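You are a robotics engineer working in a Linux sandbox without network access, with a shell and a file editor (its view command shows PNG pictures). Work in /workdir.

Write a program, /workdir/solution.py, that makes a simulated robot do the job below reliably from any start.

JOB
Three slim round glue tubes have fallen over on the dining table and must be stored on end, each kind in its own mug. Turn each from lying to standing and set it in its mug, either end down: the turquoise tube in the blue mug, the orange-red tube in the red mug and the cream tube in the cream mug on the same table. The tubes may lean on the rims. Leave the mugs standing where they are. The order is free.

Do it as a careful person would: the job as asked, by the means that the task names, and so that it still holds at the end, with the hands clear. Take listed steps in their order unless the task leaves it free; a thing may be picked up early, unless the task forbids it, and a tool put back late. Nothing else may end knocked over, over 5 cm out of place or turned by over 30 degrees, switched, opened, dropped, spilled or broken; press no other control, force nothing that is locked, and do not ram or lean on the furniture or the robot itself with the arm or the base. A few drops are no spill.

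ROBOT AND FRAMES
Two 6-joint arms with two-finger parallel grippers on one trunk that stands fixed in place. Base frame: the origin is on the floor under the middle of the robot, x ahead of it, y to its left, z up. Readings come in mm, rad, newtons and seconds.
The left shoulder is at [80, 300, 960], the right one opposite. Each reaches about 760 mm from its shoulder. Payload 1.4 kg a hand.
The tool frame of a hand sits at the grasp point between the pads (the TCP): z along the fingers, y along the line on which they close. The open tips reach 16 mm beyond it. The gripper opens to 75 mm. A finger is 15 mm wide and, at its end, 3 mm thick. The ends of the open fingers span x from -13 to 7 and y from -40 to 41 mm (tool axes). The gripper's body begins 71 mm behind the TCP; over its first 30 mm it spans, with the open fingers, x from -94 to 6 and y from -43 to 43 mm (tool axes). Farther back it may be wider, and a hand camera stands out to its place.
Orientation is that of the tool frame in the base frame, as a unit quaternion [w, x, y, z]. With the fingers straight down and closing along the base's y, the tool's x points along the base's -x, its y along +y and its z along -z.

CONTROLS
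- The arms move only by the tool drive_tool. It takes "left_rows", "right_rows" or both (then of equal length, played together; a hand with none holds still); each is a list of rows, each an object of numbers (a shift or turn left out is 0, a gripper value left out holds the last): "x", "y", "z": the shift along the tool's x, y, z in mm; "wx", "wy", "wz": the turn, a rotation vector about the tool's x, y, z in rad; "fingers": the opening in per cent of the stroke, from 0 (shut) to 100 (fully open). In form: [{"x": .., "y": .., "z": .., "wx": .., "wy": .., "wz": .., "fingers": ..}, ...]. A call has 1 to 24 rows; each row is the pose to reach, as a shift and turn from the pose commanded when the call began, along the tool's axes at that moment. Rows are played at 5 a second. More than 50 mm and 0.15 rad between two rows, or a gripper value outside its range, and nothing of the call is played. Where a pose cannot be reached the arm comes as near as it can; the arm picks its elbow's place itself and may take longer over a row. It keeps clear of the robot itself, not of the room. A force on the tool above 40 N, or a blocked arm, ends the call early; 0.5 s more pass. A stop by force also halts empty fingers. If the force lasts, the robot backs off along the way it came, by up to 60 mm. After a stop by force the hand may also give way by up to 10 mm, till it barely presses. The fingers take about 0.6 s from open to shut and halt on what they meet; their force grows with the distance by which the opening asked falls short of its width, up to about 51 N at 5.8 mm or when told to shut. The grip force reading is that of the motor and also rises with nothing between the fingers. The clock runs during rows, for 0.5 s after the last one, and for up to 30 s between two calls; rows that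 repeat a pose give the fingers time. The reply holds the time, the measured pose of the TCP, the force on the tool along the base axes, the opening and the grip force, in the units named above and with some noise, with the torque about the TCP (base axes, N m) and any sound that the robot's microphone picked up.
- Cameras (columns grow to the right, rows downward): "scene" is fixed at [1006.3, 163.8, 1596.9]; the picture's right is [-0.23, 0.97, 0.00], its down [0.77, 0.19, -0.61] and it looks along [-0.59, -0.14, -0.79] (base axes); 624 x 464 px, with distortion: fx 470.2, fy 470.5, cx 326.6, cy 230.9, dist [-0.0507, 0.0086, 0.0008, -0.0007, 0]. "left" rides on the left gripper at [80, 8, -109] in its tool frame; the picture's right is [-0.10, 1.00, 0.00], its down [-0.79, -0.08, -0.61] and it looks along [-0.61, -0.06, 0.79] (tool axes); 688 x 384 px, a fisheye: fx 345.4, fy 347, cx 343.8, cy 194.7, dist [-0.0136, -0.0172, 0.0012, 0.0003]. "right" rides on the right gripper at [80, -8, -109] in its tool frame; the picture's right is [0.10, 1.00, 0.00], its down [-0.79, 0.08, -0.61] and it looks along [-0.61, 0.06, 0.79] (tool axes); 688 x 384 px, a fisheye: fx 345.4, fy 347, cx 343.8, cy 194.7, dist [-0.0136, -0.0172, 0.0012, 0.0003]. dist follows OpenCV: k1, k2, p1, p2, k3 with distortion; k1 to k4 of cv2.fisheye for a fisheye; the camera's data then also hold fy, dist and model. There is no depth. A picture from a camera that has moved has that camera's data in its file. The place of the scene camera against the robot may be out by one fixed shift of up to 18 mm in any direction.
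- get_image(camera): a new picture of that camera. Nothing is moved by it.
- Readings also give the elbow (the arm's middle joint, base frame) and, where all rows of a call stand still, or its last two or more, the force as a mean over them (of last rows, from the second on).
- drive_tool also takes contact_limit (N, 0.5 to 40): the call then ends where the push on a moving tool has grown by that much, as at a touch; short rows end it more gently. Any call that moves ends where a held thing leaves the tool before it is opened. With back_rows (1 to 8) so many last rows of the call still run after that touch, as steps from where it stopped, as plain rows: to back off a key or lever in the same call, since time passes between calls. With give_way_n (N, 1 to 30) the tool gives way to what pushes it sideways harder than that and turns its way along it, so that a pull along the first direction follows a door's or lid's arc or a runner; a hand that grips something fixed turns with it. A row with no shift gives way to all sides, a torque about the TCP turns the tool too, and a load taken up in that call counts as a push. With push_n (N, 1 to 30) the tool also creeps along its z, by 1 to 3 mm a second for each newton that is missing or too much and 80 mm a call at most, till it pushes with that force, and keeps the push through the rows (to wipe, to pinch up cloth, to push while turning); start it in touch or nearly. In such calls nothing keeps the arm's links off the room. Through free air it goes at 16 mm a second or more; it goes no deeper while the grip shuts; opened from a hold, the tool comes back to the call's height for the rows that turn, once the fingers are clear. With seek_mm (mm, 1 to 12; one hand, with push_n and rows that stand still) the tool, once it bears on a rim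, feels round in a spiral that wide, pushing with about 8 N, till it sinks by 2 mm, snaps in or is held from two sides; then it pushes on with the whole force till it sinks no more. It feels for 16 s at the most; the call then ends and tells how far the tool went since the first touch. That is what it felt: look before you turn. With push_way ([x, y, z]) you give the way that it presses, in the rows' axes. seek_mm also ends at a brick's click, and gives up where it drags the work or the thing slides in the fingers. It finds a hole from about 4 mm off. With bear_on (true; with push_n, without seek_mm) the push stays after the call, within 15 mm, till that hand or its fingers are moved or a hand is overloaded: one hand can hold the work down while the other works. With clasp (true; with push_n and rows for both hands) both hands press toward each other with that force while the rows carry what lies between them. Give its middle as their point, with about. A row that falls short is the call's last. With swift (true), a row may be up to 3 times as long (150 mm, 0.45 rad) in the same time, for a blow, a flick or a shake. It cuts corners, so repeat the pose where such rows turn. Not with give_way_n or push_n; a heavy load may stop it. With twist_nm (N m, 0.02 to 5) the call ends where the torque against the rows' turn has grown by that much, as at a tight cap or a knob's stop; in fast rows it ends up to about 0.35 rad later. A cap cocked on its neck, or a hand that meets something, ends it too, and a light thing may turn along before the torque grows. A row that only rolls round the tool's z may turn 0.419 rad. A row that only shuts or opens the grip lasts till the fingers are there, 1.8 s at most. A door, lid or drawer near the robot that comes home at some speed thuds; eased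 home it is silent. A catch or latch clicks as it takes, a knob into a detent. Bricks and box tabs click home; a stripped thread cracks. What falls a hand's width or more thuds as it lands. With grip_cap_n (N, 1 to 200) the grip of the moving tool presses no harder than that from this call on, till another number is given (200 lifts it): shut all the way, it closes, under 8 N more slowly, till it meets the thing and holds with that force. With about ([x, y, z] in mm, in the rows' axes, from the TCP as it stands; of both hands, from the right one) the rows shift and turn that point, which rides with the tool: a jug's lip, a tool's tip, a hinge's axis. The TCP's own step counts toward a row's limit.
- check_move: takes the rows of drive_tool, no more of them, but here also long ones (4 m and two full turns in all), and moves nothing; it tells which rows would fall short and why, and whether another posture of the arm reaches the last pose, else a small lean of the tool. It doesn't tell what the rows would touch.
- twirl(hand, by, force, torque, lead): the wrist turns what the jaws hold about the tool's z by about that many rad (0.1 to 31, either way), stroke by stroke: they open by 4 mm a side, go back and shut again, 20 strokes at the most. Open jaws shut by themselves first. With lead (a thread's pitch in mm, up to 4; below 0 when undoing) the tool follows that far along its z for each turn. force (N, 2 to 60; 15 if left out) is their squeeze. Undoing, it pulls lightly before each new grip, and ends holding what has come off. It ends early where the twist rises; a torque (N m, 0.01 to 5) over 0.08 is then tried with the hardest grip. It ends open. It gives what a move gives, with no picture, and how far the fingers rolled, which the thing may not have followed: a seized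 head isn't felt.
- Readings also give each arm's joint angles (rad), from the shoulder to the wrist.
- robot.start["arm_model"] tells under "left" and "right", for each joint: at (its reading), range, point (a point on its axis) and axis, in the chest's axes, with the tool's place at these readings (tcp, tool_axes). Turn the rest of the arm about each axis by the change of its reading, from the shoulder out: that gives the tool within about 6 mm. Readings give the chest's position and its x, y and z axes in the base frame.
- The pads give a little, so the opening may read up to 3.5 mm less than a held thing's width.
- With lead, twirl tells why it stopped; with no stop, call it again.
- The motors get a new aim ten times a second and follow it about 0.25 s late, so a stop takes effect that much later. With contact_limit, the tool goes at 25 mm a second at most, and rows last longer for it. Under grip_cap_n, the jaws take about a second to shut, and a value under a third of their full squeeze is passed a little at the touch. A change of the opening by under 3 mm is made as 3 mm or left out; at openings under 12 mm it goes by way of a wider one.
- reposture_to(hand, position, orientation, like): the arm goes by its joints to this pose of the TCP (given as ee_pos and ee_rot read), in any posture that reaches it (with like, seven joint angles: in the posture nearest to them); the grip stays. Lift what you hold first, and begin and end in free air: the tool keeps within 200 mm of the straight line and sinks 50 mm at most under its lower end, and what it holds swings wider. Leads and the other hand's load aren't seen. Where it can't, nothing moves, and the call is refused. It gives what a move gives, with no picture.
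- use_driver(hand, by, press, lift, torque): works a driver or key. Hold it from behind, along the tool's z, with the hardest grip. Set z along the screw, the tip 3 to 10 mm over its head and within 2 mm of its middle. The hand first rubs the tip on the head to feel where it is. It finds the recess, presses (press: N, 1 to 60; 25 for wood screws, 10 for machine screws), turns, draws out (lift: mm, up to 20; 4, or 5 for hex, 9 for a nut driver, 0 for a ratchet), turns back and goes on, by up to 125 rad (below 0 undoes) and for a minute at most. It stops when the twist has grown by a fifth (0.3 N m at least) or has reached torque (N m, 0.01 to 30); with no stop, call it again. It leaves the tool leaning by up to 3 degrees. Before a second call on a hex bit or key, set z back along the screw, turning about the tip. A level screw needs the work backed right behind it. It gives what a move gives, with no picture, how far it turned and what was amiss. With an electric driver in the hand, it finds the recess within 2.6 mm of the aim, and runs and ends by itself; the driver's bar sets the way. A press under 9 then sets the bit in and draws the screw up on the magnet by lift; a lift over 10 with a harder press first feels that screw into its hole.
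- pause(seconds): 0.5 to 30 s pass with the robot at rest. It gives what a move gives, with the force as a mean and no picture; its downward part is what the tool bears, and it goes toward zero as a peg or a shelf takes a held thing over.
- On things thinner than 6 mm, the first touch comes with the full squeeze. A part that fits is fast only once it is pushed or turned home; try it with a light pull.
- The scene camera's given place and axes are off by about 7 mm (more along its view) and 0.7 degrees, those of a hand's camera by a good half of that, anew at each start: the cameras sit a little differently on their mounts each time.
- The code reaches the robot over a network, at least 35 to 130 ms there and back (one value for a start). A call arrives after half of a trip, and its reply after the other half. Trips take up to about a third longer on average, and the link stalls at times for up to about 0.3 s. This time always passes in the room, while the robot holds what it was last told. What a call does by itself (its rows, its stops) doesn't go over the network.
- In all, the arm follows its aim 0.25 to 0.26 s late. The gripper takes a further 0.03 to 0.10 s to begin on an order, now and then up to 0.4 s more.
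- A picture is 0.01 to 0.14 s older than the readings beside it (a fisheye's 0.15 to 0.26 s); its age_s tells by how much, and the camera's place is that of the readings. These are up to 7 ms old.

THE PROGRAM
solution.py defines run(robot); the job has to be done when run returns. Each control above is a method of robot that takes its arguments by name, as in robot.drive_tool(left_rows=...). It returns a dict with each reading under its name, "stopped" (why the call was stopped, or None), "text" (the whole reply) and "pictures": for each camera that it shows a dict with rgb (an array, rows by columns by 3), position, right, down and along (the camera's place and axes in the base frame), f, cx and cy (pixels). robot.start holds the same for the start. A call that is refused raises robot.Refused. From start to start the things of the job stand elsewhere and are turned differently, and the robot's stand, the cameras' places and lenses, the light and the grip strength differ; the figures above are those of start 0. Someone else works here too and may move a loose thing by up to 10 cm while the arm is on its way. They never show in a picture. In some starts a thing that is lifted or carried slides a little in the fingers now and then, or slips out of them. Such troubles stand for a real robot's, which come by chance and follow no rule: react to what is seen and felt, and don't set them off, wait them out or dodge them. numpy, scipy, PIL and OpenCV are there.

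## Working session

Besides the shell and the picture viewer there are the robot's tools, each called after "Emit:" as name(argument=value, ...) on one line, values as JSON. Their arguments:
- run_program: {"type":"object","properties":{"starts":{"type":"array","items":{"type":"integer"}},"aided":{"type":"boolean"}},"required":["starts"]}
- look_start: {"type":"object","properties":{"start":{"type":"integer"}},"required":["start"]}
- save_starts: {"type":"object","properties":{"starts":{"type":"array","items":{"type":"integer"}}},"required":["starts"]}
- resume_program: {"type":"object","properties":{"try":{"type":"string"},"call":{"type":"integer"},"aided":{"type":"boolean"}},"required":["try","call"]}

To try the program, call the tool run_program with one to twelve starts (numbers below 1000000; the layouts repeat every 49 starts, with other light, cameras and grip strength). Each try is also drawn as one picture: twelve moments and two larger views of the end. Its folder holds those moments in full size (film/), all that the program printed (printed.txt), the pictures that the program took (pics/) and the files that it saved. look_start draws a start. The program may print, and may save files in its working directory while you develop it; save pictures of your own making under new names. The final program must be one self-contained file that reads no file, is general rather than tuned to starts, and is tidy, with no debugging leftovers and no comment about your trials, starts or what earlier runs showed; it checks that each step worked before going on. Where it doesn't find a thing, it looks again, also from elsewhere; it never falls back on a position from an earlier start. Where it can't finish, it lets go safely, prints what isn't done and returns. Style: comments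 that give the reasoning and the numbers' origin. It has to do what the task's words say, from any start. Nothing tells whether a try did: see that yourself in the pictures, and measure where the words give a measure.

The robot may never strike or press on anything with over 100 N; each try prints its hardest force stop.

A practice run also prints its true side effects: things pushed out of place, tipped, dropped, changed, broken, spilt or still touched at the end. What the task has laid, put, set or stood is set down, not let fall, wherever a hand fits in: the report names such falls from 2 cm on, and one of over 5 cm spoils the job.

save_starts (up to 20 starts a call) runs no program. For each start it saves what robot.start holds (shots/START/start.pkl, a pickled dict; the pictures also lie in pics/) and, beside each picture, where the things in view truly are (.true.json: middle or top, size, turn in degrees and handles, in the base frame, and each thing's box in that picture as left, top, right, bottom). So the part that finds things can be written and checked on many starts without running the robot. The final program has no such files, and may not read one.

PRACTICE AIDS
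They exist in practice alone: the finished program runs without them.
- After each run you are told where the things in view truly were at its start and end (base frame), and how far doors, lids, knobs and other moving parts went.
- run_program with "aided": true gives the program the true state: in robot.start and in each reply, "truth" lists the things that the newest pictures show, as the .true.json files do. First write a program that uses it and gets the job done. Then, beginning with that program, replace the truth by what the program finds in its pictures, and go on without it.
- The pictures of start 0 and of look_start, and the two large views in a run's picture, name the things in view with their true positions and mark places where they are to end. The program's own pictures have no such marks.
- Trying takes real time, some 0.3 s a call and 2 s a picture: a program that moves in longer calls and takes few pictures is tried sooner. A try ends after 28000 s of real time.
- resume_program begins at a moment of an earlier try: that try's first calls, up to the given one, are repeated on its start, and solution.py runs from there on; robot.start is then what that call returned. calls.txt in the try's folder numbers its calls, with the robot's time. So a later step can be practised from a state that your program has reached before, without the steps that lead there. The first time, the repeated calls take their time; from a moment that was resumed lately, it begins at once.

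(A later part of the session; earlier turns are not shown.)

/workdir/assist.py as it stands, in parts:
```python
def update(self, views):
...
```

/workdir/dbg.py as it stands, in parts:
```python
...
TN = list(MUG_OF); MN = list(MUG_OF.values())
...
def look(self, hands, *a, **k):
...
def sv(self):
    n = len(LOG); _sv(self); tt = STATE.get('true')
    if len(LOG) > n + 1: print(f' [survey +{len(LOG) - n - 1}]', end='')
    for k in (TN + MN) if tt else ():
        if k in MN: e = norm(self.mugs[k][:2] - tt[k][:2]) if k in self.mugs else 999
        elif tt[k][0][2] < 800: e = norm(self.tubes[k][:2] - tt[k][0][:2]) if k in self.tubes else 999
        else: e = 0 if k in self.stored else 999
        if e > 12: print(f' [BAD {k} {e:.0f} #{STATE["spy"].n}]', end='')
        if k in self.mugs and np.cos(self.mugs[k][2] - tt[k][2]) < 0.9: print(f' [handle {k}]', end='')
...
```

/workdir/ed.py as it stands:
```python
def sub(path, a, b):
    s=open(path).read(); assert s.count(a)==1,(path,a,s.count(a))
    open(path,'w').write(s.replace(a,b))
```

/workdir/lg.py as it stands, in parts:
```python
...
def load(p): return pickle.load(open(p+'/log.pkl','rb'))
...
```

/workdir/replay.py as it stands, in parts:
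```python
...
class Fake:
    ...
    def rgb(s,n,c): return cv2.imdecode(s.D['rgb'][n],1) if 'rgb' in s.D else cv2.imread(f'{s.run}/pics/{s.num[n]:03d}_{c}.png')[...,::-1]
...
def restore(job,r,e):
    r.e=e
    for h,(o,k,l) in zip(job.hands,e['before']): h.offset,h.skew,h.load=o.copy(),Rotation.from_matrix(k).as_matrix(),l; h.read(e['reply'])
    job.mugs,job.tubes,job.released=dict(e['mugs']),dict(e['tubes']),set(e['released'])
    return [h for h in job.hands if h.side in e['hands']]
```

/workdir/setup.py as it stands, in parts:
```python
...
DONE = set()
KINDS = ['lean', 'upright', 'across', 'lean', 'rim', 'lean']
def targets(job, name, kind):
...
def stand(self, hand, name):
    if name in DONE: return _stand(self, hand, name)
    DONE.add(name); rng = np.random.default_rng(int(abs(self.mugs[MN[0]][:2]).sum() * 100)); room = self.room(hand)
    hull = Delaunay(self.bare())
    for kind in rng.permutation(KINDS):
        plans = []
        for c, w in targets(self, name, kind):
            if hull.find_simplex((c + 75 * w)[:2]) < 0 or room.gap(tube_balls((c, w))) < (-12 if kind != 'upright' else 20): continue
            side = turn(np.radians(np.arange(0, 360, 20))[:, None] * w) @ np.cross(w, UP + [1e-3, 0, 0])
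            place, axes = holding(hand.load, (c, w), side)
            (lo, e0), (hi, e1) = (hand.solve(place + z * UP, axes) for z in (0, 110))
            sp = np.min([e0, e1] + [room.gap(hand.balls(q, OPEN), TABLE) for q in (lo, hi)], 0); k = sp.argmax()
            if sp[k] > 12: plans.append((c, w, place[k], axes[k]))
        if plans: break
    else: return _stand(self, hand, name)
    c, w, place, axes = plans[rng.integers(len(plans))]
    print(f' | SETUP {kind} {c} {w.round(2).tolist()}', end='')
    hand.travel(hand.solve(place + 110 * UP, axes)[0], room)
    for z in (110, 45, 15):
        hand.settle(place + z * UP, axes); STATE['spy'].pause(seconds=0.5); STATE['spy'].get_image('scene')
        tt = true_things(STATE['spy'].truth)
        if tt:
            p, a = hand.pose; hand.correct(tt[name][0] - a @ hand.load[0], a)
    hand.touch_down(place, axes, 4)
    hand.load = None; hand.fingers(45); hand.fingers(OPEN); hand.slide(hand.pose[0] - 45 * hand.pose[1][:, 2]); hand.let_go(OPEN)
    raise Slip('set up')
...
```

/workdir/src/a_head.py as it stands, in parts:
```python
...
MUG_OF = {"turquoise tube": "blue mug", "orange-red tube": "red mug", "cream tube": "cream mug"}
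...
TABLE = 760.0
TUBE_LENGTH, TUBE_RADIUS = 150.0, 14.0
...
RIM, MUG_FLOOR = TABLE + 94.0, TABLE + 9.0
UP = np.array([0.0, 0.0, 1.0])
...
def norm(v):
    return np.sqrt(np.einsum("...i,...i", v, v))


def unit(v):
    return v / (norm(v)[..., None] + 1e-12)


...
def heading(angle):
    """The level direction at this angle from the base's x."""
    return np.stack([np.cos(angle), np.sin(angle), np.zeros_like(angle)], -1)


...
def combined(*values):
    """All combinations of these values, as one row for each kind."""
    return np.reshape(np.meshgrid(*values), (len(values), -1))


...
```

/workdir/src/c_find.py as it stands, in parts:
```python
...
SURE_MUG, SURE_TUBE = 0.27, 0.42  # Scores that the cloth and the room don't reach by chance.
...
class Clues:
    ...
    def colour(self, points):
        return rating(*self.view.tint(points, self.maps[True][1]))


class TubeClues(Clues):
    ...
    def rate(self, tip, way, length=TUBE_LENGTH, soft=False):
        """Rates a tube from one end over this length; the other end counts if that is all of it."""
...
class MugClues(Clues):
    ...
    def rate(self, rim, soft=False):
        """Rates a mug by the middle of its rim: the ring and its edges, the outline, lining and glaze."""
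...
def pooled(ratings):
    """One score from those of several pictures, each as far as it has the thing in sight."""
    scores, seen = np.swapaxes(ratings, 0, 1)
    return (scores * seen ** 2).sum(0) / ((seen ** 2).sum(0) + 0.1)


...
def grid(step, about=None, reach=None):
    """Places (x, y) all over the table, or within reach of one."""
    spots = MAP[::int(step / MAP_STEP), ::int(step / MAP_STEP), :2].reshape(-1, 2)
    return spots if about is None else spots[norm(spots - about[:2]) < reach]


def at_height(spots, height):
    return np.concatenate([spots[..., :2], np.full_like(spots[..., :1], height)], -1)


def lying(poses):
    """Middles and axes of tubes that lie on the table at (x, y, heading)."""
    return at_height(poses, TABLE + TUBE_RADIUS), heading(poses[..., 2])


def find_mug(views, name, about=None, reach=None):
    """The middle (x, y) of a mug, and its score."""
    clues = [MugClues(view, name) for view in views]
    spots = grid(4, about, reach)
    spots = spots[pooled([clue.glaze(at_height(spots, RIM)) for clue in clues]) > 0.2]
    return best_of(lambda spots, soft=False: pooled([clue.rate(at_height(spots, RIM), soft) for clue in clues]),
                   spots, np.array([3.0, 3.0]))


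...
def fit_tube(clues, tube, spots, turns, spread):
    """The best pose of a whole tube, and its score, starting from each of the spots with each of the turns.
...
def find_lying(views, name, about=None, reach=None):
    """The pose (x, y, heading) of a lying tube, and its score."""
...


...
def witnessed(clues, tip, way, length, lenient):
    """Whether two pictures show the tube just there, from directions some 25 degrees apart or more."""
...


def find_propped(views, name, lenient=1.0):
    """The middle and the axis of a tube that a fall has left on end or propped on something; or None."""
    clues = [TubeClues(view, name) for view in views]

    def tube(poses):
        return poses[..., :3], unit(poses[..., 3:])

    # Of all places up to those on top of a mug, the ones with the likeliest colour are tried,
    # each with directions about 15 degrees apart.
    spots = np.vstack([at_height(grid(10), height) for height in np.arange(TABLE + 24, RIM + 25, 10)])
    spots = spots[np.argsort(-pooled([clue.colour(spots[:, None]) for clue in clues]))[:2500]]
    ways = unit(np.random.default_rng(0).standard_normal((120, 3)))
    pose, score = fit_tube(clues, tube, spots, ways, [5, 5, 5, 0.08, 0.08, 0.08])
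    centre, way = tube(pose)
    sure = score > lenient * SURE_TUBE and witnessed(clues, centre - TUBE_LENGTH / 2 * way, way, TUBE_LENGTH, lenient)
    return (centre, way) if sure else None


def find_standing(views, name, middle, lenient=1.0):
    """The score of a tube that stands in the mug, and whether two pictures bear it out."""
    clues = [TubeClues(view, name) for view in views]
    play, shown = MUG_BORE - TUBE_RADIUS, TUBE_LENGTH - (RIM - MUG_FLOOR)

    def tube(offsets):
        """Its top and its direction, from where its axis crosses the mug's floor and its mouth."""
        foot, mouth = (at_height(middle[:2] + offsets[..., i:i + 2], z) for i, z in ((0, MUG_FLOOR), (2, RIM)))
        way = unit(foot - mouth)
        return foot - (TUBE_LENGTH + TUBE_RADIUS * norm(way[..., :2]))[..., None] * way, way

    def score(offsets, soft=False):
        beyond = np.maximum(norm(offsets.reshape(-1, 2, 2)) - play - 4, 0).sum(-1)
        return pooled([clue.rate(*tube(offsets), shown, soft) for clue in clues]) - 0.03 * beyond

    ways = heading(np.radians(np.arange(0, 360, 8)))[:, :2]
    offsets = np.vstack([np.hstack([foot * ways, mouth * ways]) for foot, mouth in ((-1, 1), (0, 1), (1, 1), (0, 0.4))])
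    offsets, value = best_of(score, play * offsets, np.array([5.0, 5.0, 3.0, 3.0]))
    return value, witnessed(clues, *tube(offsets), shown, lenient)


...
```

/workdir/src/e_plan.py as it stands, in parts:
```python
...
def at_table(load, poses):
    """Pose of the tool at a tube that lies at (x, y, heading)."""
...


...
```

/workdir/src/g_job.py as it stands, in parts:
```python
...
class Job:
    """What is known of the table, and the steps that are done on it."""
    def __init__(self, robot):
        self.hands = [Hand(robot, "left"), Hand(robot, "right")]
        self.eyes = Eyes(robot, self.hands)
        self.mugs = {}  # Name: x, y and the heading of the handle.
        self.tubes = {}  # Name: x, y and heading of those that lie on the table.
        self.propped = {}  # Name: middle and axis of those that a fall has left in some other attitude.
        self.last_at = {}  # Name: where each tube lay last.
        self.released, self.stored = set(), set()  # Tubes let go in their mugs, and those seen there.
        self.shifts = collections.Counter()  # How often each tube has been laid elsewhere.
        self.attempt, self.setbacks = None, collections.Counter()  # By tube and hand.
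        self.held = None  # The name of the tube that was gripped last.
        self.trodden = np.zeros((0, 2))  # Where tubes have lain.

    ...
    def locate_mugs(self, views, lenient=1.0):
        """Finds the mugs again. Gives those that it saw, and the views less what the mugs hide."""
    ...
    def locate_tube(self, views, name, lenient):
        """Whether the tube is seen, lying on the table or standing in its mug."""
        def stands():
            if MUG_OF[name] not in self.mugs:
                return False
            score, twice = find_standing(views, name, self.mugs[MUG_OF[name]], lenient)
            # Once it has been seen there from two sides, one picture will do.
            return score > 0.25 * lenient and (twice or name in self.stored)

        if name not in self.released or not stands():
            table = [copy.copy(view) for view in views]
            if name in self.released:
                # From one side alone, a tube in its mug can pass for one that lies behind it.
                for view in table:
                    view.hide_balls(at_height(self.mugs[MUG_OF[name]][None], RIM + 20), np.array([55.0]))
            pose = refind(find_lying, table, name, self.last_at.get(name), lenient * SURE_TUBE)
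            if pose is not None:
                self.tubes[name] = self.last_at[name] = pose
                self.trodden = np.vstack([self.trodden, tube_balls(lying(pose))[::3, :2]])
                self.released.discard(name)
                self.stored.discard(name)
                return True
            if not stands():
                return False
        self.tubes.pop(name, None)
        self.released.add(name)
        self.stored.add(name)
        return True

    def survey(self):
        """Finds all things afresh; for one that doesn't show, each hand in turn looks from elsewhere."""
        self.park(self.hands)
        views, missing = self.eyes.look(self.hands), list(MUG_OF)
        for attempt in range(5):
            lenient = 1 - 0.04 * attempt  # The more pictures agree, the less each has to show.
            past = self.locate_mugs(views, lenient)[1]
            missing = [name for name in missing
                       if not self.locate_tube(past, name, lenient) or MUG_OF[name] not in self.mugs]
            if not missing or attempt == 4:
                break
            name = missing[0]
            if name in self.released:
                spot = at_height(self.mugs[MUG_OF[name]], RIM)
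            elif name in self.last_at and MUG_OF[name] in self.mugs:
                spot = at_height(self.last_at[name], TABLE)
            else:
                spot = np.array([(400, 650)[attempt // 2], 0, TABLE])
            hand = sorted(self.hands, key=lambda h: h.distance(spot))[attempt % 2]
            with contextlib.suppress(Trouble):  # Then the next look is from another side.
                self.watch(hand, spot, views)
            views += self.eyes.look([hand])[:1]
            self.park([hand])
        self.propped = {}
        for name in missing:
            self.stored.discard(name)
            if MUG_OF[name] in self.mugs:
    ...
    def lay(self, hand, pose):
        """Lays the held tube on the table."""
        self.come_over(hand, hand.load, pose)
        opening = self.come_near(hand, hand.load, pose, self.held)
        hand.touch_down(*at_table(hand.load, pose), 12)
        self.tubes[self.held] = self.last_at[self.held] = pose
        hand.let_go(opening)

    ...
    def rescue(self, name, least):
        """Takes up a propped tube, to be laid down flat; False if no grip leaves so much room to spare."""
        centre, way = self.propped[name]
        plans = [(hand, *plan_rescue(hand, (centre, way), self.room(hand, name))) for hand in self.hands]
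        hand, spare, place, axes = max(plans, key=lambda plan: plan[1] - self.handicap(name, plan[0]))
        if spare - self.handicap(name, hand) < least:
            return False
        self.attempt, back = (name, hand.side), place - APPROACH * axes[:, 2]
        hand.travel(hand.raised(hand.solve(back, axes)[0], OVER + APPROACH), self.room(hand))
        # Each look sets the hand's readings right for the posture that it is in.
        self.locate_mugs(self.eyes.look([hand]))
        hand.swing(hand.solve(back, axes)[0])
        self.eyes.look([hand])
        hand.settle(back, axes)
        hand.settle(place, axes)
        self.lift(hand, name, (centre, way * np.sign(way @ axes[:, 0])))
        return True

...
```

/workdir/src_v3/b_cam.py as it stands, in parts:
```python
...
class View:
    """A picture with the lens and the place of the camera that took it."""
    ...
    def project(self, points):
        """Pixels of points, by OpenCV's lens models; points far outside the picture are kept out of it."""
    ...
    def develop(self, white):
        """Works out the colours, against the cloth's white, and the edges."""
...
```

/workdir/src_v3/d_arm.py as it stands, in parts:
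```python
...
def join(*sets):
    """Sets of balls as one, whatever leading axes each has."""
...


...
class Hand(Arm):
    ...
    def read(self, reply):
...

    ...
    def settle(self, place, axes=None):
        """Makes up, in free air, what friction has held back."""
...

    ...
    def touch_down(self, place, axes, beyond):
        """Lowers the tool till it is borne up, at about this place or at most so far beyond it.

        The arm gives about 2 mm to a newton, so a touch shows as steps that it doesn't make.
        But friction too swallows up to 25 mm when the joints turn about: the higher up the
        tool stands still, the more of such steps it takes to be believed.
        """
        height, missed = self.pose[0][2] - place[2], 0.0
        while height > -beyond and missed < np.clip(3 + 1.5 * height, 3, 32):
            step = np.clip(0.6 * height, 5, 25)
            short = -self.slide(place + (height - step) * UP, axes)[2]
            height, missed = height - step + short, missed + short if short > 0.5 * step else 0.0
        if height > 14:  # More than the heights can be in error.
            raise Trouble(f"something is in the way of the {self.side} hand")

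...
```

Emit:
run_program(starts=[201,202,203,204], aided=true)

```text
start 201: the program ran to its end; ended at 703 s after 481 calls; force stops 0; side effects: none; picture: runs/020_start201/film.png
truly, at the start (base frame, mm): glue tube middle [325.0, -170.0, 774.0], turned -90.0 degrees; mug middle [578.0, -90.0, 807.0], turned 81.0 degrees; glue tube middle [295.0, -50.0, 774.0], turned -90.0 degrees; mug middle [451.0, 136.0, 807.0], turned 27.0 degrees; glue tube middle [475.0, -250.0, 774.0], turned -90.0 degrees; mug middle [746.0, -239.0, 807.0], turned 175.0 degrees; mobile phone middle [460.0, 320.0, 765.0], turned -140.0 degrees
truly, at the end (base frame, mm): glue tube middle [579.0, -108.0, 841.0], turned -155.0 degrees; mug middle [578.0, -90.0, 807.0], turned 81.0 degrees; glue tube middle [438.0, 126.0, 841.0], turned 170.0 degrees; mug middle [451.0, 136.0, 807.0], turned 27.0 degrees; glue tube middle [767.0, -239.0, 841.0], turned -63.0 degrees; mug middle [746.0, -239.0, 807.0], turned 175.0 degrees; mobile phone middle [460.0, 320.0, 765.0], turned -140.0 degrees
truly, parts that move: remote control channel button slides from 0 (shut) to 3 (open) mm: -0 at the start, -0 to -0 on the way, -0 at the end; remote control power button slides from 0 (shut) to 3 (open) mm: -0 at the start, -0 to -0 on the way, -0 at the end

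take #8 r crea a-5 468,-255  td-2 | SETUP lean [ 508.4 -135.9  834.9] [-0.4, -0.14, -0.91]  td-2Trouble: set up.
 [survey +4] [BAD cream tube 999 #77] | rescue #77 crea [ 508.7 -135.6  832. ] [0.39, 0.22, 0.89] true [ 513. -130.  832.] | lay #92 530,-250  td+5
take #115 r crea a0 537,-250  td-4 | stand #133  e1 e1  td-3
take #168 r turq a15 320,-173  td+3 | SETUP upright [349.8  53.5 836. ] [-0.0, -0.0, -1.0]  td-1Trouble: set up.
 [survey +4] [BAD turquoise tube 999 #238] | rescue #238 turq [350.5  51.9 838. ] [-0.0, -0.0, -1.0] true [353.  55. 835.] [unreg r #242] [unreg r #246] | lay #251 430,-150  td+9
take #273 r turq a15 428,-142  td-1 | stand #290  e2 e3  td-3
take #321 l oran a10 291,-53  td+3 | SETUP lean [376.6  75.8 830.5] [-0.44, -0.37, -0.82]  td-4Trouble: set up.
 [survey +4] [BAD orange-red tube 999 #388] | rescue #388 oran [364.1  68.5 822. ] [-0.5, -0.49, -0.71] true [365.  72. 822.] | lay #404 350,30  td+3
take #425 l oran a5 345,34  td+1 | stand #443  [sight +1] e3 e2  td-5
end #481 t703 cpu 137

start 202: the program ran to its end; ended at 758 s after 487 calls; force stops 0; side effects: none; picture: runs/020_start202/film.png
truly, at the start (base frame, mm): glue tube middle [325.0, -120.0, 774.0], turned -90.0 degrees; mug middle [560.0, -1.0, 807.0], turned 27.0 degrees; glue tube middle [295.0, 0.0, 774.0], turned -90.0 degrees; mug middle [434.0, 195.0, 807.0], turned 95.0 degrees; glue tube middle [475.0, -200.0, 774.0], turned -90.0 degrees; mug middle [725.0, -223.0, 807.0], turned -118.0 degrees; mobile phone middle [460.0, 370.0, 765.0], turned -140.0 degrees
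truly, at the end (base frame, mm): glue tube middle [547.0, -7.0, 841.0], turned 59.0 degrees; mug middle [560.0, -1.0, 807.0], turned 27.0 degrees; glue tube middle [442.0, 174.0, 841.0], turned 43.0 degrees; mug middle [434.0, 195.0, 807.0], turned 95.0 degrees; glue tube middle [736.0, -205.0, 841.0], turned -109.0 degrees; mug middle [725.0, -223.0, 807.0], turned -118.0 degrees; mobile phone middle [460.0, 370.0, 765.0], turned -140.0 degrees
truly, parts that move: remote control channel button slides from 0 (shut) to 3 (open) mm: -0 at the start, -0 to -0 on the way, -0 at the end; remote control power button slides from 0 (shut) to 3 (open) mm: -0 at the start, -0 to -0 on the way, -0 at the end

take #8 r crea a-5 476,-202  td+1 | SETUP lean [402.  118.  834.9] [-0.21, -0.37, -0.91]  td-1Trouble: set up.
 [survey +4] [BAD cream tube 999 #74]
take #75 r turq a15 324,-122Trouble: the turquoise tube is not where it was.
 [survey +4] [BAD cream tube 999 #114]
take #115 r turq a10 385,-194  td-3 | SETUP lean [530.8 -73.6 834.9] [-0.07, -0.42, -0.91]  td-0Trouble: set up.
 [survey +4] [BAD turquoise tube 999 #182] [BAD cream tube 999 #182] | rescue #182 crea [405.7 123.3 832.3] [-0.18, -0.31, -0.93] true [405. 119. 833.] | lay #197 290,-130  td+4 [BAD turquoise tube 999 #219]
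take #221 r crea a10 285,-131  td-0 | stand #237  e2 e1  td-4 [BAD turquoise tube 999 #270]
take #272 l oran a15 292,-1  td+4 | SETUP lean [467.3  -9.9 830.5] [-0.57, 0.0, -0.82]  td-3Trouble: set up.

take #314 r turq a-20 607,-91  td+3 | lay #333 510,-150  td+0
take #355 r turq a10 509,-151  td+6 | stand #372  e3 e1  td-3
take #404 l oran a-20 412,-11  td-1 | lay #419 390,-10  td-1
take #440 l oran a15 389,-2  td+1 | stand #457  e1 e2  td-3
end #487 t758 cpu 186

start 203: the program ran to its end; ended at 704 s after 461 calls; force stops 0; side effects: none; picture: runs/020_start203/film.png
truly, at the start (base frame, mm): glue tube middle [325.0, -70.0, 774.0], turned -90.0 degrees; mug middle [589.0, 14.0, 807.0], turned 126.0 degrees; glue tube middle [295.0, 50.0, 774.0], turned -90.0 degrees; mug middle [492.0, 256.0, 807.0], turned 25.0 degrees; glue tube middle [475.0, -150.0, 774.0], turned -90.0 degrees; mug middle [750.0, -152.0, 807.0], turned -81.0 degrees; mobile phone middle [460.0, 420.0, 765.0], turned -140.0 degrees
truly, at the end (base frame, mm): glue tube middle [605.0, -3.0, 841.0], turned -8.0 degrees; mug middle [589.0, 14.0, 807.0], turned 126.0 degrees; glue tube middle [479.0, 248.0, 841.0], turned -166.0 degrees; mug middle [492.0, 256.0, 807.0], turned 25.0 degrees; glue tube middle [752.0, -135.0, 841.0], turned -96.0 degrees; mug middle [750.0, -152.0, 807.0], turned -81.0 degrees; mobile phone middle [460.0, 420.0, 765.0], turned -140.0 degrees
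truly, parts that move: remote control channel button slides from 0 (shut) to 3 (open) mm: -0 at the start, -0 to -0 on the way, -0 at the end; remote control power button slides from 0 (shut) to 3 (open) mm: -0 at the start, -0 to -0 on the way, -0 at the end

take #8 r crea a-10 473,-149  td-1 | SETUP lean [ 678.9 -132.5  834.9] [-0.42, 0.0, -0.91]  td-3Trouble: set up.
 [survey +4] [BAD cream tube 999 #71] | rescue #71 crea [ 679.8 -131.7  832.6] [-0.42, 0.01, -0.91] true [ 682. -132.  833.] [unreg r #76] [unreg r #80] | lay #87 550,-130  td+9
take #111 r crea a15 553,-135  td-1 | stand #127  e2 e1  td-4
take #160 r turq a15 324,-69  td+3 | SETUP upright [493.9 -40.1 836. ] [-0.0, -0.0, -1.0]  td-1Trouble: set up.
 [survey +4] [BAD turquoise tube 999 #223] | rescue #223 turq [501.8 -39.3 834.2] [-0.0, -0.0, -1.0] true [503. -39. 835.] [unreg l #228] [unreg l #232] | lay #239 450,-10  td+13
take #261 l turq a15 455,0  td-4 | stand #278  e3 e2  td-3
take #312 l oran a15 296,50  td+5 | SETUP lean [418.8 197.1 830.5] [-0.44, -0.37, -0.82]  td-3Trouble: set up.
 [survey +4] [BAD orange-red tube 999 #378] | rescue #378 oran [421.  195.2 827. ] [0.42, 0.41, 0.81] true [420. 197. 827.] | lay #391 370,150  td+1
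take #414 l oran a15 376,151  td-2 | stand #431  e4 e2  td-5
end #461 t704 cpu 134

start 204: the program ran to its end; ended at 785 s after 543 calls; force stops 0; side effects: none; picture: runs/020_start204/film.png
truly, at the start (base frame, mm): glue tube middle [325.0, -170.0, 774.0], turned -90.0 degrees; mug middle [628.0, -69.0, 807.0], turned 98.0 degrees; glue tube middle [295.0, -50.0, 774.0], turned -90.0 degrees; mug middle [511.0, 105.0, 807.0], turned -75.0 degrees; glue tube middle [475.0, -250.0, 774.0], turned -90.0 degrees; mug middle [719.0, -225.0, 807.0], turned -174.0 degrees; mobile phone middle [460.0, 320.0, 765.0], turned -140.0 degrees
truly, at the end (base frame, mm): glue tube middle [637.0, -87.0, 841.0], turned 121.0 degrees; mug middle [628.0, -69.0, 807.0], turned 98.0 degrees; glue tube middle [449.0, 101.0, 833.0], turned -93.0 degrees; mug middle [514.0, 106.0, 807.0], turned -76.0 degrees; glue tube middle [739.0, -224.0, 841.0], turned -75.0 degrees; mug middle [719.0, -225.0, 807.0], turned -174.0 degrees; mobile phone middle [460.0, 320.0, 765.0], turned -140.0 degrees
truly, parts that move: remote control channel button slides from 0 (shut) to 3 (open) mm: -0 at the start, -0 to -0 on the way, -0 at the end; remote control power button slides from 0 (shut) to 3 (open) mm: -0 at the start, -0 to -0 on the way, -0 at the end

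take #8 r crea a-5 472,-251  td-1 | SETUP lean [ 596.9 -146.5  834.9] [-0.21, -0.37, -0.91]  td-1Trouble: set up.
 [survey +4] [BAD cream tube 999 #77] | rescue #77 crea [ 600.2 -146.7  832.1] [-0.21, -0.37, -0.9] true [ 601. -144.  833.] | lay #91 550,-170  td+3
take #114 r crea a15 547,-165  td+1 | stand #131  e2 e3  td-0
take #163 r turq a15 323,-169  td-0  STOP 178 stopped in row 5 (right hand): the held thing left the tool; the comma 0.0 Trouble: the tube has left the right hand.

take #188 r turq a15 318,-217  td-1  STOP 204 stopped in row 5 (right hand): the held thing left the tool; the comma 0.0 Trouble: the tube has left the right hand.

take #214 r turq a15 313,-222  td-0 | SETUP lean [ 596.7 -146.6  834.9] [-0.21, -0.37, -0.91]  td-0Trouble: set up.
  REACH 258 n: row 8 (row 8: the arm would meet the robot's body; short by 4.0 mm  [survey +4] [BAD turquoise tube 999 #281]
take #282 l oran a5 294,-49  td+1Trouble: the tube has left the left hand.
 [survey +4] [BAD turquoise tube 999 #333] | rescue #333 turq [ 599.4 -144.1  834.4] [-0.19, -0.36, -0.91] true [ 601. -143.  833.] | lay #347 550,-150  td+13
take #369 r turq a15 566,-159  td+2 | stand #385  e3 e3  td-0
take #419 r oran a5 378,-51  td+0 | SETUP lean [447.5  98.8 834.9] [-0.4, -0.14, -0.91]  td-2Trouble: set up.
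 [BAD orange-red tube 999 #462]
take #463 r oran a-5 465,-376 [unreg r #471]Trouble: the orange-red tube is not where it was.
 [BAD orange-red tube 999 #478]
take #479 r oran a-5 465,-375 [unreg r #487]Trouble: the orange-red tube is not where it was.
 [BAD orange-red tube 999 #494]
take #495 r oran a-5 467,-375 [unreg r #503]Trouble: the orange-red tube is not where it was.
 [BAD orange-red tube 999 #510]
take #511 r oran a10 409,-375Trouble: the orange-red tube is not where it was.
 [BAD orange-red tube 999 #527]
take #528 r oran a-5 467,-376Trouble: the orange-red tube is not where it was.
 [BAD orange-red tube 999 #543]Not done: the orange-red tube was not seen to stand in the red mug.

end #543 t785 cpu 184
```

```bash
cd /workdir && export OMP_NUM_THREADS=1 OPENBLAS_NUM_THREADS=1 && cat > t_prop3.py <<'E'
from t_prop import *
import time
CASES=[]
for run in sorted(glob.glob('runs/02[0-9]_*')):
    if not os.path.exists(run+'/log.pkl'): continue
    r=Fake(run); L=r.D['log']; job=Job(r); job.eyes.look(restore(job,r,L[0]))
    for i,e in enumerate(L):
        if 'survey' in e['tag'] and len(e['hands'])==2 and e['true']:
            odd=[n for n in TN if e['true'][n][0][2]>780 and (norm(e['true'][n][0][:2]-e['true'][MUG_OF[n]][:2])>32 or e['true'][n][0][2]>850)]
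            if not odd: continue
            views=job.eyes.look(restore(job,r,e)); k=i+1
            while k<len(L) and 'survey' in L[k]['tag'] and len(L[k]['hands'])==1: views+=job.eyes.look(restore(job,r,L[k]))[:1]; k+=1
            past=job.locate_mugs(views)[1]
            for n in odd: CASES.append((run[5:],e['n'],n,e['true'][n][0],past,e['last_at'].get(n)))
pickle.dump([(a,b,c,d,[{k:v for k,v in p.__dict__.items() if k not in('pattern','colour','edges','soft_edges')}|{'rgb':p.rgb.astype(np.uint8)} for p in past],f) for a,b,c,d,past,f in CASES],open('prop_cases.pkl','wb'))
E
python t_prop3.py; cat > t_prop4.py <<'E'
from t_prop import *
import time
def cases():
    for a,b,c,d,ps,f in pickle.load(open('prop_cases.pkl','rb')):
        vs=[]
        for p in ps:
            v=View.__new__(View); v.__dict__.update(p); v.rgb=v.rgb.astype(np.float32); v.develop(v.white); vs.append(v)
        yield a,b,c,d,vs,f
def local(views,name,c):
    clues=[TubeClues(v,name) for v in views]; tube=lambda p:(p[...,:3],unit(p[...,3:]))
    ways=unit(np.random.default_rng(0).standard_normal((500,3)))
    p,s=fit_tube(clues,tube,c+np.random.default_rng(0).standard_normal((20,3))*3,ways,[3,3,3,.05,.05,.05]); c,w=tube(p)
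    return (c,w),s,[('%.2f/%.1f'%tuple(np.ravel(cl.rate((c-75*w)[None],w[None])))) for cl in clues], pooled([cl.colour(c[None,None]) for cl in clues])[0]
if __name__=='__main__':
  for run,n,name,c,views,last in cases():
    t,s,per,col=local(views,name,c); o=find_propped(views,name,.84); ly=find_lying(views[:3],name); o3=find_propped(views[:3],name,1)
    print(run,n,name[:4],len(views),'local %.2f col %.2f'%(s,col),' '.join(per),'| found',None if o is None else round(norm(o[0]-c)),'| 3v',None if o3 is None else round(norm(o3[0]-c)),'| lying %.2f'%ly[1],ly[0][:2])
E
python t_prop4.py
```

```text
020_start201 51 crea 7 local 0.47 col 0.74 0.00/0.0 0.62/1.0 0.19/0.5 0.49/0.7 0.34/1.0 0.54/1.0 0.49/1.0 | found 7 | 3v None | lying 0.32 [ 524.5 -113.8]
020_start201 212 turq 7 local 0.57 col 0.97 0.66/0.9 0.55/0.8 0.48/0.9 0.51/0.6 0.00/0.0 0.00/0.0 0.66/1.0 | found 5 | 3v 6 | lying 0.20 [367.8 133.8]
020_start201 364 oran 7 local 0.58 col 0.91 0.61/0.7 0.59/0.7 0.27/0.8 0.64/1.0 0.72/1.0 0.31/0.4 0.69/0.9 | found 4 | 3v None | lying 0.29 [ 468.2 -391.9]
020_start202 50 crea 7 local 0.52 col 0.88 0.54/1.0 0.48/0.6 0.44/1.0 0.04/0.1 0.02/0.1 0.65/1.0 0.00/0.0 | found None | 3v None | lying 0.25 [ 911.4 -159.5]
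020_start202 90 crea 7 local 0.51 col 0.84 0.58/1.0 0.37/0.4 0.43/1.0 0.01/0.1 0.06/0.2 0.60/1.0 0.00/0.0 | found None | 3v None | lying 0.26 [ 890.3 -204.1]
020_start202 158 turq 7 local 0.57 col 0.93 0.66/0.8 0.77/1.0 0.38/1.0 0.40/0.6 0.26/0.8 0.38/0.4 0.83/1.0 | found 2 | 3v 3 | lying 0.52 [732.3 147.1]
020_start202 158 crea 7 local 0.49 col 0.88 0.59/1.0 0.51/0.6 0.41/1.0 0.08/0.2 -0.00/0.1 0.54/1.0 0.00/0.0 | found 4 | 3v None | lying 0.24 [ 880.7 -160.1]
020_start202 219 turq 3 local 0.60 col 0.87 0.67/0.7 0.79/1.0 0.45/1.0 | found None | 3v None | lying 0.52 [740.2 141. ]
020_start202 270 turq 3 local 0.60 col 0.88 0.64/0.8 0.79/1.0 0.45/1.0 | found 2 | 3v 2 | lying 0.45 [732.2 136.4]
020_start203 51 crea 7 local 0.45 col 0.91 0.37/0.8 0.03/0.1 0.39/1.0 0.43/1.0 0.48/1.0 0.60/1.0 0.00/0.0 | found 2 | 3v None | lying 0.22 [ 732.1 -212.7]
020_start203 202 turq 7 local 0.64 col 0.94 0.68/0.9 0.73/1.0 0.46/1.0 0.78/1.0 0.00/0.0 0.32/0.5 0.72/1.0 | found 1 | 3v 1 | lying 0.23 [657.  179.6]
020_start203 355 oran 7 local 0.57 col 0.41 0.73/1.0 0.16/0.2 0.60/1.0 0.65/1.0 0.34/1.0 0.66/1.0 0.48/1.0 | found 2 | 3v 3 | lying 0.21 [942.2 191.3]
020_start204 51 crea 7 local 0.41 col 0.65 0.40/1.0 0.45/0.6 0.14/0.6 0.01/0.2 0.00/0.0 0.01/0.0 0.54/1.0 | found 3 | 3v None | lying 0.28 [ 706.4 -306.4]
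020_start204 257 turq 7 local 0.61 col 0.72 0.75/1.0 0.20/0.2 0.16/0.5 0.83/1.0 0.25/0.7 0.00/0.0 0.00/0.0 | found 1 | 3v None | lying 0.23 [ 631.5 -219.2]
020_start204 309 turq 7 local 0.68 col 0.82 0.79/1.0 0.52/0.6 0.12/0.5 0.57/1.0 0.70/1.0 0.80/1.0 0.83/1.0 | found 2 | 3v 2 | lying 0.23 [ 633.8 -218.5]
020_start204 462 oran 3 local 0.61 col 0.72 0.76/1.0 0.01/0.0 0.29/0.5 | found None | 3v None | lying 0.55 [ 465.3 -375.5]
020_start204 478 oran 3 local 0.61 col 0.77 0.76/1.0 0.03/0.1 0.30/0.5 | found None | 3v None | lying 0.53 [ 464.7 -375.4]
020_start204 494 oran 3 local 0.61 col 0.73 0.76/1.0 0.02/0.1 0.31/0.5 | found None | 3v None | lying 0.54 [ 467.3 -375.5]
020_start204 510 oran 3 local 0.62 col 0.73 0.77/1.0 0.03/0.1 0.30/0.5 | found None | 3v None | lying 0.55 [ 467.1 -375.5]
020_start204 527 oran 3 local 0.61 col 0.74 0.76/1.0 0.00/0.0 0.28/0.5 | found None | 3v None | lying 0.51 [ 467.  -375.7]
020_start204 543 oran 3 local 0.61 col 0.73 0.76/1.0 0.01/0.0 0.30/0.5 | found None | 3v None | lying 0.53 [ 466.  -375.6]
```

```bash
cd /workdir && export OMP_NUM_THREADS=1 OPENBLAS_NUM_THREADS=1 && cat > t_prop5.py <<'E'
from t_prop4 import *
rows=[]
for run,n,name,c,views,last in cases():
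    if (run[-3:],n,name[:4]) in (('202',219,'turq'),('204',462,'oran')):
        ly=find_lying(views[:3],name); t=lying(ly[0])
        print(run,ly,[np.round(np.ravel(TubeClues(v,name).rate((t[0]-75*t[1])[None],t[1][None])),2).tolist() for v in views[:3]])
        ims=[]
        for v in views[:3]:
            im=v.rgb.astype(np.uint8).copy(); im[v.depth<100]//=2
            cv2.polylines(im,[v.project(t[0]+np.linspace(-75,75,7)[:,None]*t[1]).astype(np.int32)],False,(255,0,255),1)
            ims.append(cv2.resize(im,(int(im.shape[1]*330/im.shape[0]),330)))
        rows.append(np.hstack(ims))
cv2.imwrite('v/prop.png',np.vstack(rows)[...,::-1])
E
python t_prop5.py
```

```text
020_start202 (array([740.2, 141. ,   0.8]), np.float64(0.5183726205425697)) [[-0.01, 0.25], [0.64, 0.91], [-0.01, 0.16]]
020_start204 (array([ 465.3, -375.5,    3.1]), np.float64(0.548972879047462)) [[0.0, 0.0], [0.01, 0.09], [0.61, 1.0]]
```

View /workdir/v/prop.png

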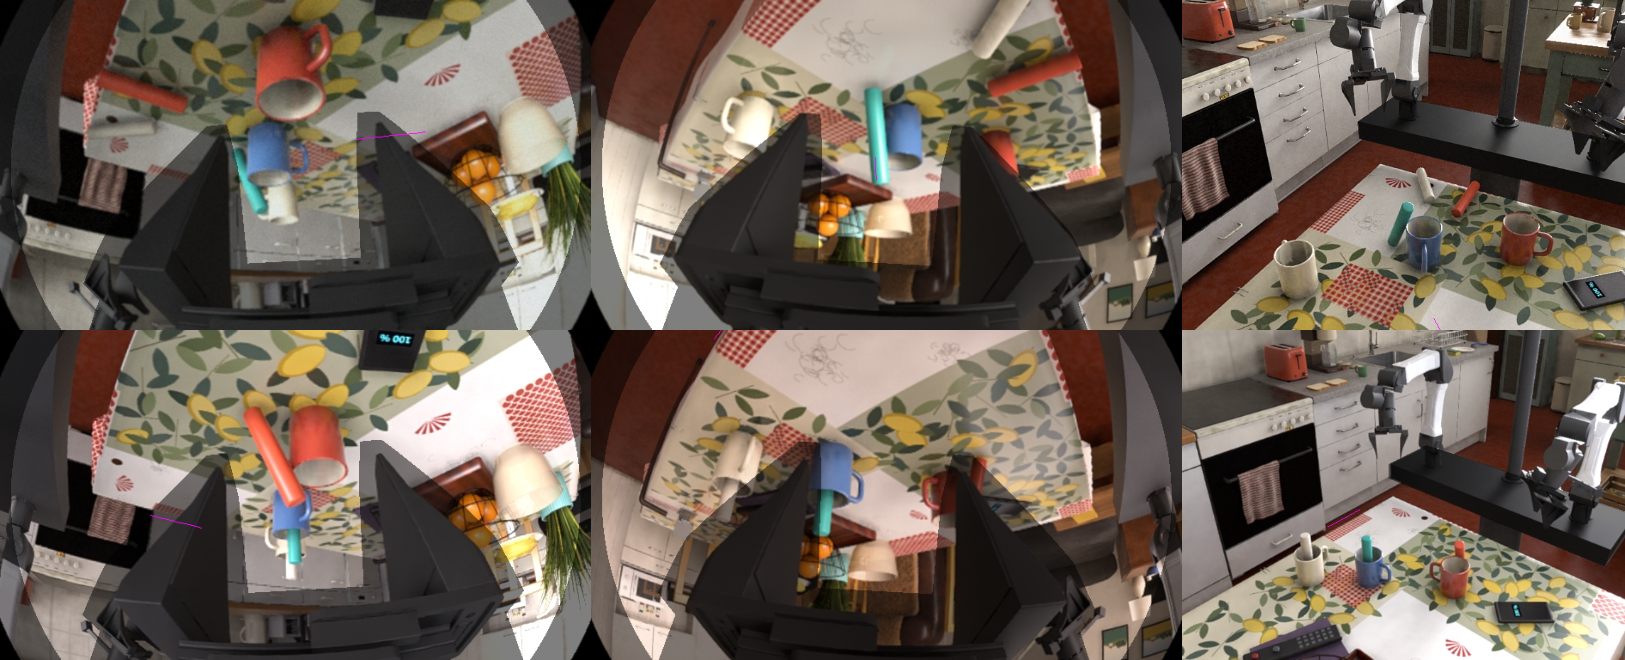

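```bash
cd /workdir && export OMP_NUM_THREADS=1 OPENBLAS_NUM_THREADS=1 && cat > t_prop6.py <<'E'
from t_prop4 import *
def leaning(poses):
    sin, cos = np.sin(poses[..., 3:]), np.cos(poses[..., 3:])
    return (at_height(poses, TABLE) + (TUBE_LENGTH / 2 * np.abs(sin) + TUBE_RADIUS * np.abs(cos)) * UP, cos * heading(poses[..., 2]) + sin * UP)
def fp(views,name,lenient):
    clues = [TubeClues(view, name) for view in views]
    fits=[]
    for slope in np.radians(np.arange(12, 90, 11)):
        turns = combined(np.linspace(0, 2 * np.pi, int(40 * np.cos(slope)) + 3, endpoint=False), [slope]).T
        fits.append(fit_tube(clues, leaning, grid(8), turns, [4, 4, 0.06/np.cos(slope), 0.06]))
    pose,score=max(fits,key=lambda f:f[1]); c,w=leaning(pose)
    return (c,w),score,witnessed(clues,c-75*w,w,150,lenient),fits
par=int(sys.argv[1])
for i,(run,n,name,c,views,last) in enumerate(cases()):
    if i%2!=par or i>16: continue
    t0=time.time(); o,s,w,fits=fp(views,name,.84); t1=time.time()-t0
    print(run,n,name[:4],len(views),'err %.0f score %.2f'%(norm(o[0]-c),s),w,'t %.0f'%t1,' '.join('%.2f%s'%(v,'*' if norm(leaning(p)[0]-c)<12 else '') for p,v in fits),flush=True)
E
python t_prop6.py 0 > o0 & python t_prop6.py 1 > o1; wait; cat o0 o1 | sort
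```

```text
020_start201 212 turq 7 err 4 score 0.54 True t 4 0.19 0.22 0.53* 0.53* 0.53* 0.54* 0.54* 0.54*
020_start201 364 oran 7 err 4 score 0.57 True t 5 0.36 0.38 0.56* 0.57* 0.56* 0.19 0.18 0.16
020_start201 51 crea 7 err 7 score 0.46 True t 13 0.23 0.29 0.44* 0.45* 0.46* 0.45* 0.45* 0.28*
020_start202 158 crea 7 err 2 score 0.49 True t 17 0.34 0.41 0.41 0.32 0.46* 0.49* 0.49* 0.25
020_start202 158 turq 7 err 1 score 0.57 True t 3 0.19 0.22 0.31* 0.51* 0.57* 0.57* 0.56* 0.27*
020_start202 219 turq 3 err 2 score 0.60 True t 2 0.52 0.32 0.29 0.58* 0.60* 0.60* 0.60* 0.38*
020_start202 270 turq 3 err 2 score 0.60 True t 2 0.45 0.31 0.28 0.57* 0.60* 0.60* 0.60* 0.41*
020_start202 50 crea 7 err 1 score 0.51 True t 13 0.24 0.34 0.37* 0.48* 0.51* 0.51* 0.49* 0.34*
020_start202 90 crea 7 err 2 score 0.50 True t 16 0.26 0.39 0.40 0.49* 0.50* 0.50* 0.50* 0.25*
020_start203 202 turq 7 err 1 score 0.64 True t 5 0.29 0.19 0.34* 0.52* 0.63* 0.64* 0.64* 0.64*
020_start203 355 oran 7 err 3 score 0.54 True t 9 0.25 0.21 0.43* 0.54* 0.54* 0.54* 0.13 0.13
020_start203 51 crea 7 err 2 score 0.44 True t 17 0.34 0.31 0.29 0.40* 0.44* 0.44* 0.44* 0.26*
020_start204 257 turq 7 err 2 score 0.61 True t 5 0.40 0.46 0.47 0.58* 0.61* 0.61* 0.61* 0.43*
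020_start204 309 turq 7 err 2 score 0.68 True t 5 0.21 0.25 0.26 0.66* 0.68* 0.68* 0.68* 0.25*
020_start204 462 oran 3 err 1 score 0.60 False t 4 0.55 0.52 0.54 0.54 0.56* 0.60* 0.60* 0.16
020_start204 478 oran 3 err 2 score 0.59 False t 3 0.53 0.52 0.53 0.55 0.54* 0.59* 0.59* 0.36
020_start204 51 crea 7 err 2 score 0.41 True t 17 0.23 0.29 0.31 0.36* 0.40* 0.41* 0.40* 0.20
```

```bash
cd /workdir && export OMP_NUM_THREADS=1 OPENBLAS_NUM_THREADS=1 && python - <<'E'
import re
from ed import sub
s=open('src/c_find.py').read()
a=s.index('def find_propped'); b=s.index('def find_standing')
s=s[:a]+'''def confirmed(views, name, tube, lenient):
    """The same for a whole tube."""
    (centre, way), clues = tube, [TubeClues(view, name) for view in views]
    return witnessed(clues, centre - TUBE_LENGTH / 2 * way, way, TUBE_LENGTH, lenient)


def find_propped(views, name, lenient=1.0):
    """The middle and the axis of a tube that a fall has left on end or propped on something; or None."""
    clues, fits = [TubeClues(view, name) for view in views], []
    for slope in np.radians(np.arange(12, 90, 15)):
        # The steeper it is, the fewer headings put its ends about 12 mm apart.
        angles = np.linspace(0, 2 * np.pi, int(40 * np.cos(slope)) + 3, endpoint=False)
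        fits.append(fit_tube(clues, leaning, grid(8), combined(angles, [slope]).T, [4, 4, 0.06 / np.cos(slope), 0.06]))
    tubes = [leaning(pose) for pose, score in sorted(fits, key=lambda fit: -fit[1]) if score > lenient * SURE_TUBE]
    return next((tube for tube in tubes if confirmed(views, name, tube, lenient)), None)


'''+s[b:]
open('src/c_find.py','w').write(s)
sub('src/c_find.py','''def find_mug(''','''def leaning(poses):
    """The same for tubes that have just one end on the table, at (x, y, heading, slope)."""
    rise, run = np.sin(poses[..., 3:]), np.cos(poses[..., 3:])
    centre = at_height(poses, TABLE) + (TUBE_LENGTH / 2 * np.abs(rise) + TUBE_RADIUS * np.abs(run)) * UP
    return centre, run * heading(poses[..., 2]) + rise * UP


def find_mug(''')
E
sed -i 's/rise, run = np.sin(poses\[..., 3:\]), np.cos/steep, flat = np.sin(poses[..., 3:]), np.cos/; s/np.abs(rise) + TUBE_RADIUS \* np.abs(run)/np.abs(steep) + TUBE_RADIUS * np.abs(flat)/; s/return centre, run \* heading(poses\[..., 2\]) + rise \* UP/return centre, flat * heading(poses[..., 2]) + steep * UP/' src/c_find.py
cat > t_conf.py <<'E'
from replay import *
import sys
par=int(sys.argv[1]); tot=collections.Counter(); bad=collections.Counter()
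for run in sorted(glob.glob('runs/01[3-5]_*')+glob.glob('runs/020*'))[par::2]:
    r=Fake(run); L=r.D['log']; job=Job(r)
    for i,e in enumerate(L):
        if 'survey' in e['tag'] and len(e['hands'])==2 and e['true']:
            ly=[n for n in TN if e['true'][n][0][2]<780 and e['true'][n][0][2]>700]
            if not ly: continue
            views=job.eyes.look(restore(job,r,e)); past=job.locate_mugs(views)[1]
            for n in ly:
                p,s=find_lying(past,n,e['true'][n][0],20); tot[n,i==0]+=1
                if not confirmed(past,n,lying(p),1.0):
                    bad[n,i==0]+=1; c,w=lying(p)
                    print(run[5:],e['n'],n[:4],p[:2],'%.2f'%s,' '.join('%.2f/%.1f'%tuple(np.ravel(TubeClues(v,n).rate((c-75*w)[None],w[None]))) for v in past),flush=True)
print(tot,bad)
E
python t_conf.py 0 > o0 & python t_conf.py 1 > o1; wait; cat o0 o1
```

```text
Counter({('orange-red tube', False): 90, ('turquoise tube', False): 66, ('cream tube', False): 31, ('turquoise tube', True): 18, ('orange-red tube', True): 18, ('cream tube', True): 18}) Counter()
020_start204 112 crea [ 547.4 -165.2] 0.41 0.15/0.5 0.55/1.0 0.20/0.5
Counter({('orange-red tube', False): 72, ('turquoise tube', False): 44, ('turquoise tube', True): 18, ('orange-red tube', True): 18, ('cream tube', True): 18, ('cream tube', False): 17}) Counter({('cream tube', False): 1})
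```

```bash
cd /workdir && export OMP_NUM_THREADS=1 OPENBLAS_NUM_THREADS=1 && python - <<'E'
from ed import sub
sub('src/g_job.py','''        self.last_at = {}  # Name: where each tube lay last.
''','''        self.last_at = {}  # Name: where each tube lay last.
        self.hunches = {}  # Name: where just one picture seems to show it.
''')
sub('src/g_job.py','''            if pose is not None:
                self.tubes[name]''','''            # One picture is not enough: a strip of red floor, too, can pass for a tube.
            if pose is not None and not confirmed(table, name, lying(pose), lenient):
                self.hunches[name] = pose
            elif pose is not None:
                self.tubes[name]''')
sub('src/g_job.py','''            past = self.locate_mugs(views, lenient)[1]
            missing''','''            past, self.hunches = self.locate_mugs(views, lenient)[1], {}
            missing''')
sub('src/g_job.py','''            name = missing[0]
            if name in self.released:
                spot = at_height(self.mugs[MUG_OF[name]], RIM)
            elif name in self.last_at and MUG_OF[name] in self.mugs:
                spot = at_height(self.last_at[name], TABLE)
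            else:
                spot = np.array([(400, 650)[attempt // 2], 0, TABLE])
            hand''','''            spot = self.likely_spot(missing[0], attempt // 2)
            hand''')
sub('src/g_job.py','''    def survey(self):
''','''    def likely_spot(self, name, rank):
        """The likeliest (0) or the next likeliest (1) place to look for a tube or its mug."""
        mug = self.mugs.get(MUG_OF[name])
        if name in self.released:
            return at_height(mug, RIM)
        if name in self.hunches:
            return at_height(self.hunches[name], TABLE)
        if name in self.last_at and mug is not None:
            return at_height((self.last_at[name], mug)[rank], TABLE)  # It may have slipped on its way.
        return np.array([(400, 650)[rank], 0, TABLE])

    def survey(self):
''')
sub('src/d_arm.py','''        if height > 14:  # More than the heights can be in error.
''','''        if height > beyond + 6:  # More than the heights can be in error.
''')
sub('src/g_job.py','''        hand.touch_down(*at_table(hand.load, pose), 12)
''','''        hand.touch_down(*at_table(hand.load, pose), 16)
''')
sub('src/g_job.py','''        hand.settle(place, axes)
        self.lift''','''        # With no table to feel for, it reaches a little farther, so that the tube is well between the pads.
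        hand.settle(place + 4 * axes[:, 2], axes)
        self.lift''')
sub('setup.py','''KINDS = ['lean', 'upright', 'across', 'lean', 'rim', 'lean']''','''KINDS = ['lean', 'upright', 'across', 'across', 'across']''')
sub('setup.py','''(-12 if kind != 'upright' else 20)''','''{'upright': 20, 'lean': -12, 'across': -8}[kind]''')
sub('dbg.py','''        else: e = 0 if k in self.stored else 999
''','''        elif k in self.propped: e = norm(self.propped[k][0] - tt[k][0])
        else: e = 0 if k in self.stored else 999
''')
E
./build.sh dbg.py setup.py; awk 'length>120{print FILENAME": "FNR}' src/*.py; sed -n '/def locate_tube/,/def opening_at/p' src/g_job.py
```

```text
    def locate_tube(self, views, name, lenient):
        """Whether the tube is seen, lying on the table or standing in its mug."""
        def stands():
            if MUG_OF[name] not in self.mugs:
                return False
            score, twice = find_standing(views, name, self.mugs[MUG_OF[name]], lenient)
            # Once it has been seen there from two sides, one picture will do.
            return score > 0.25 * lenient and (twice or name in self.stored)

        if name not in self.released or not stands():
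            table = [copy.copy(view) for view in views]
            if name in self.released:
                # From one side alone, a tube in its mug can pass for one that lies behind it.
                for view in table:
                    view.hide_balls(at_height(self.mugs[MUG_OF[name]][None], RIM + 20), np.array([55.0]))
            pose = refind(find_lying, table, name, self.last_at.get(name), lenient * SURE_TUBE)
            # One picture is not enough: a strip of red floor, too, can pass for a tube.
            if pose is not None and not confirmed(table, name, lying(pose), lenient):
                self.hunches[name] = pose
            elif pose is not None:
                self.tubes[name] = self.last_at[name] = pose
                self.trodden = np.vstack([self.trodden, tube_balls(lying(pose))[::3, :2]])
                self.released.discard(name)
                self.stored.discard(name)
                return True
            if not stands():
                return False
        self.tubes.pop(name, None)
        self.released.add(name)
        self.stored.add(name)
        return True

    def likely_spot(self, name, rank):
        """The likeliest (0) or the next likeliest (1) place to look for a tube or its mug."""
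        mug = self.mugs.get(MUG_OF[name])
        if name in self.released:
            return at_height(mug, RIM)
        if name in self.hunches:
            return at_height(self.hunches[name], TABLE)
        if name in self.last_at and mug is not None:
            return at_height((self.last_at[name], mug)[rank], TABLE)  # It may have slipped on its way.
        return np.array([(400, 650)[rank], 0, TABLE])

    def survey(self):
        """Finds all things afresh; for one that doesn't show, each hand in turn looks from elsewhere."""
        self.park(self.hands)
        views, missing = self.eyes.look(self.hands), list(MUG_OF)
        for attempt in range(5):
            lenient = 1 - 0.04 * attempt  # The more pictures agree, the less each has to show.
            past, self.hunches = self.locate_mugs(views, lenient)[1], {}
            missing = [name for name in missing
                       if not self.locate_tube(past, name, lenient) or MUG_OF[name] not in self.mugs]
            if not missing or attempt == 4:
                break
            spot = self.likely_spot(missing[0], attempt // 2)
            hand = sorted(self.hands, key=lambda h: h.distance(spot))[attempt % 2]
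            with contextlib.suppress(Trouble):  # Then the next look is from another side.
                self.watch(hand, spot, views)
            views += self.eyes.look([hand])[:1]
            self.park([hand])
        self.propped = {}
        for name in missing:
            self.stored.discard(name)
            if MUG_OF[name] in self.mugs:
                self.tubes.pop(name, None)
                tube = find_propped(past, name, lenient) if name in self.last_at else None
                if tube:
                    self.propped[name] = tube
                    self.released.discard(name)

    def opening_at(self, hand, load, pose, name):
```

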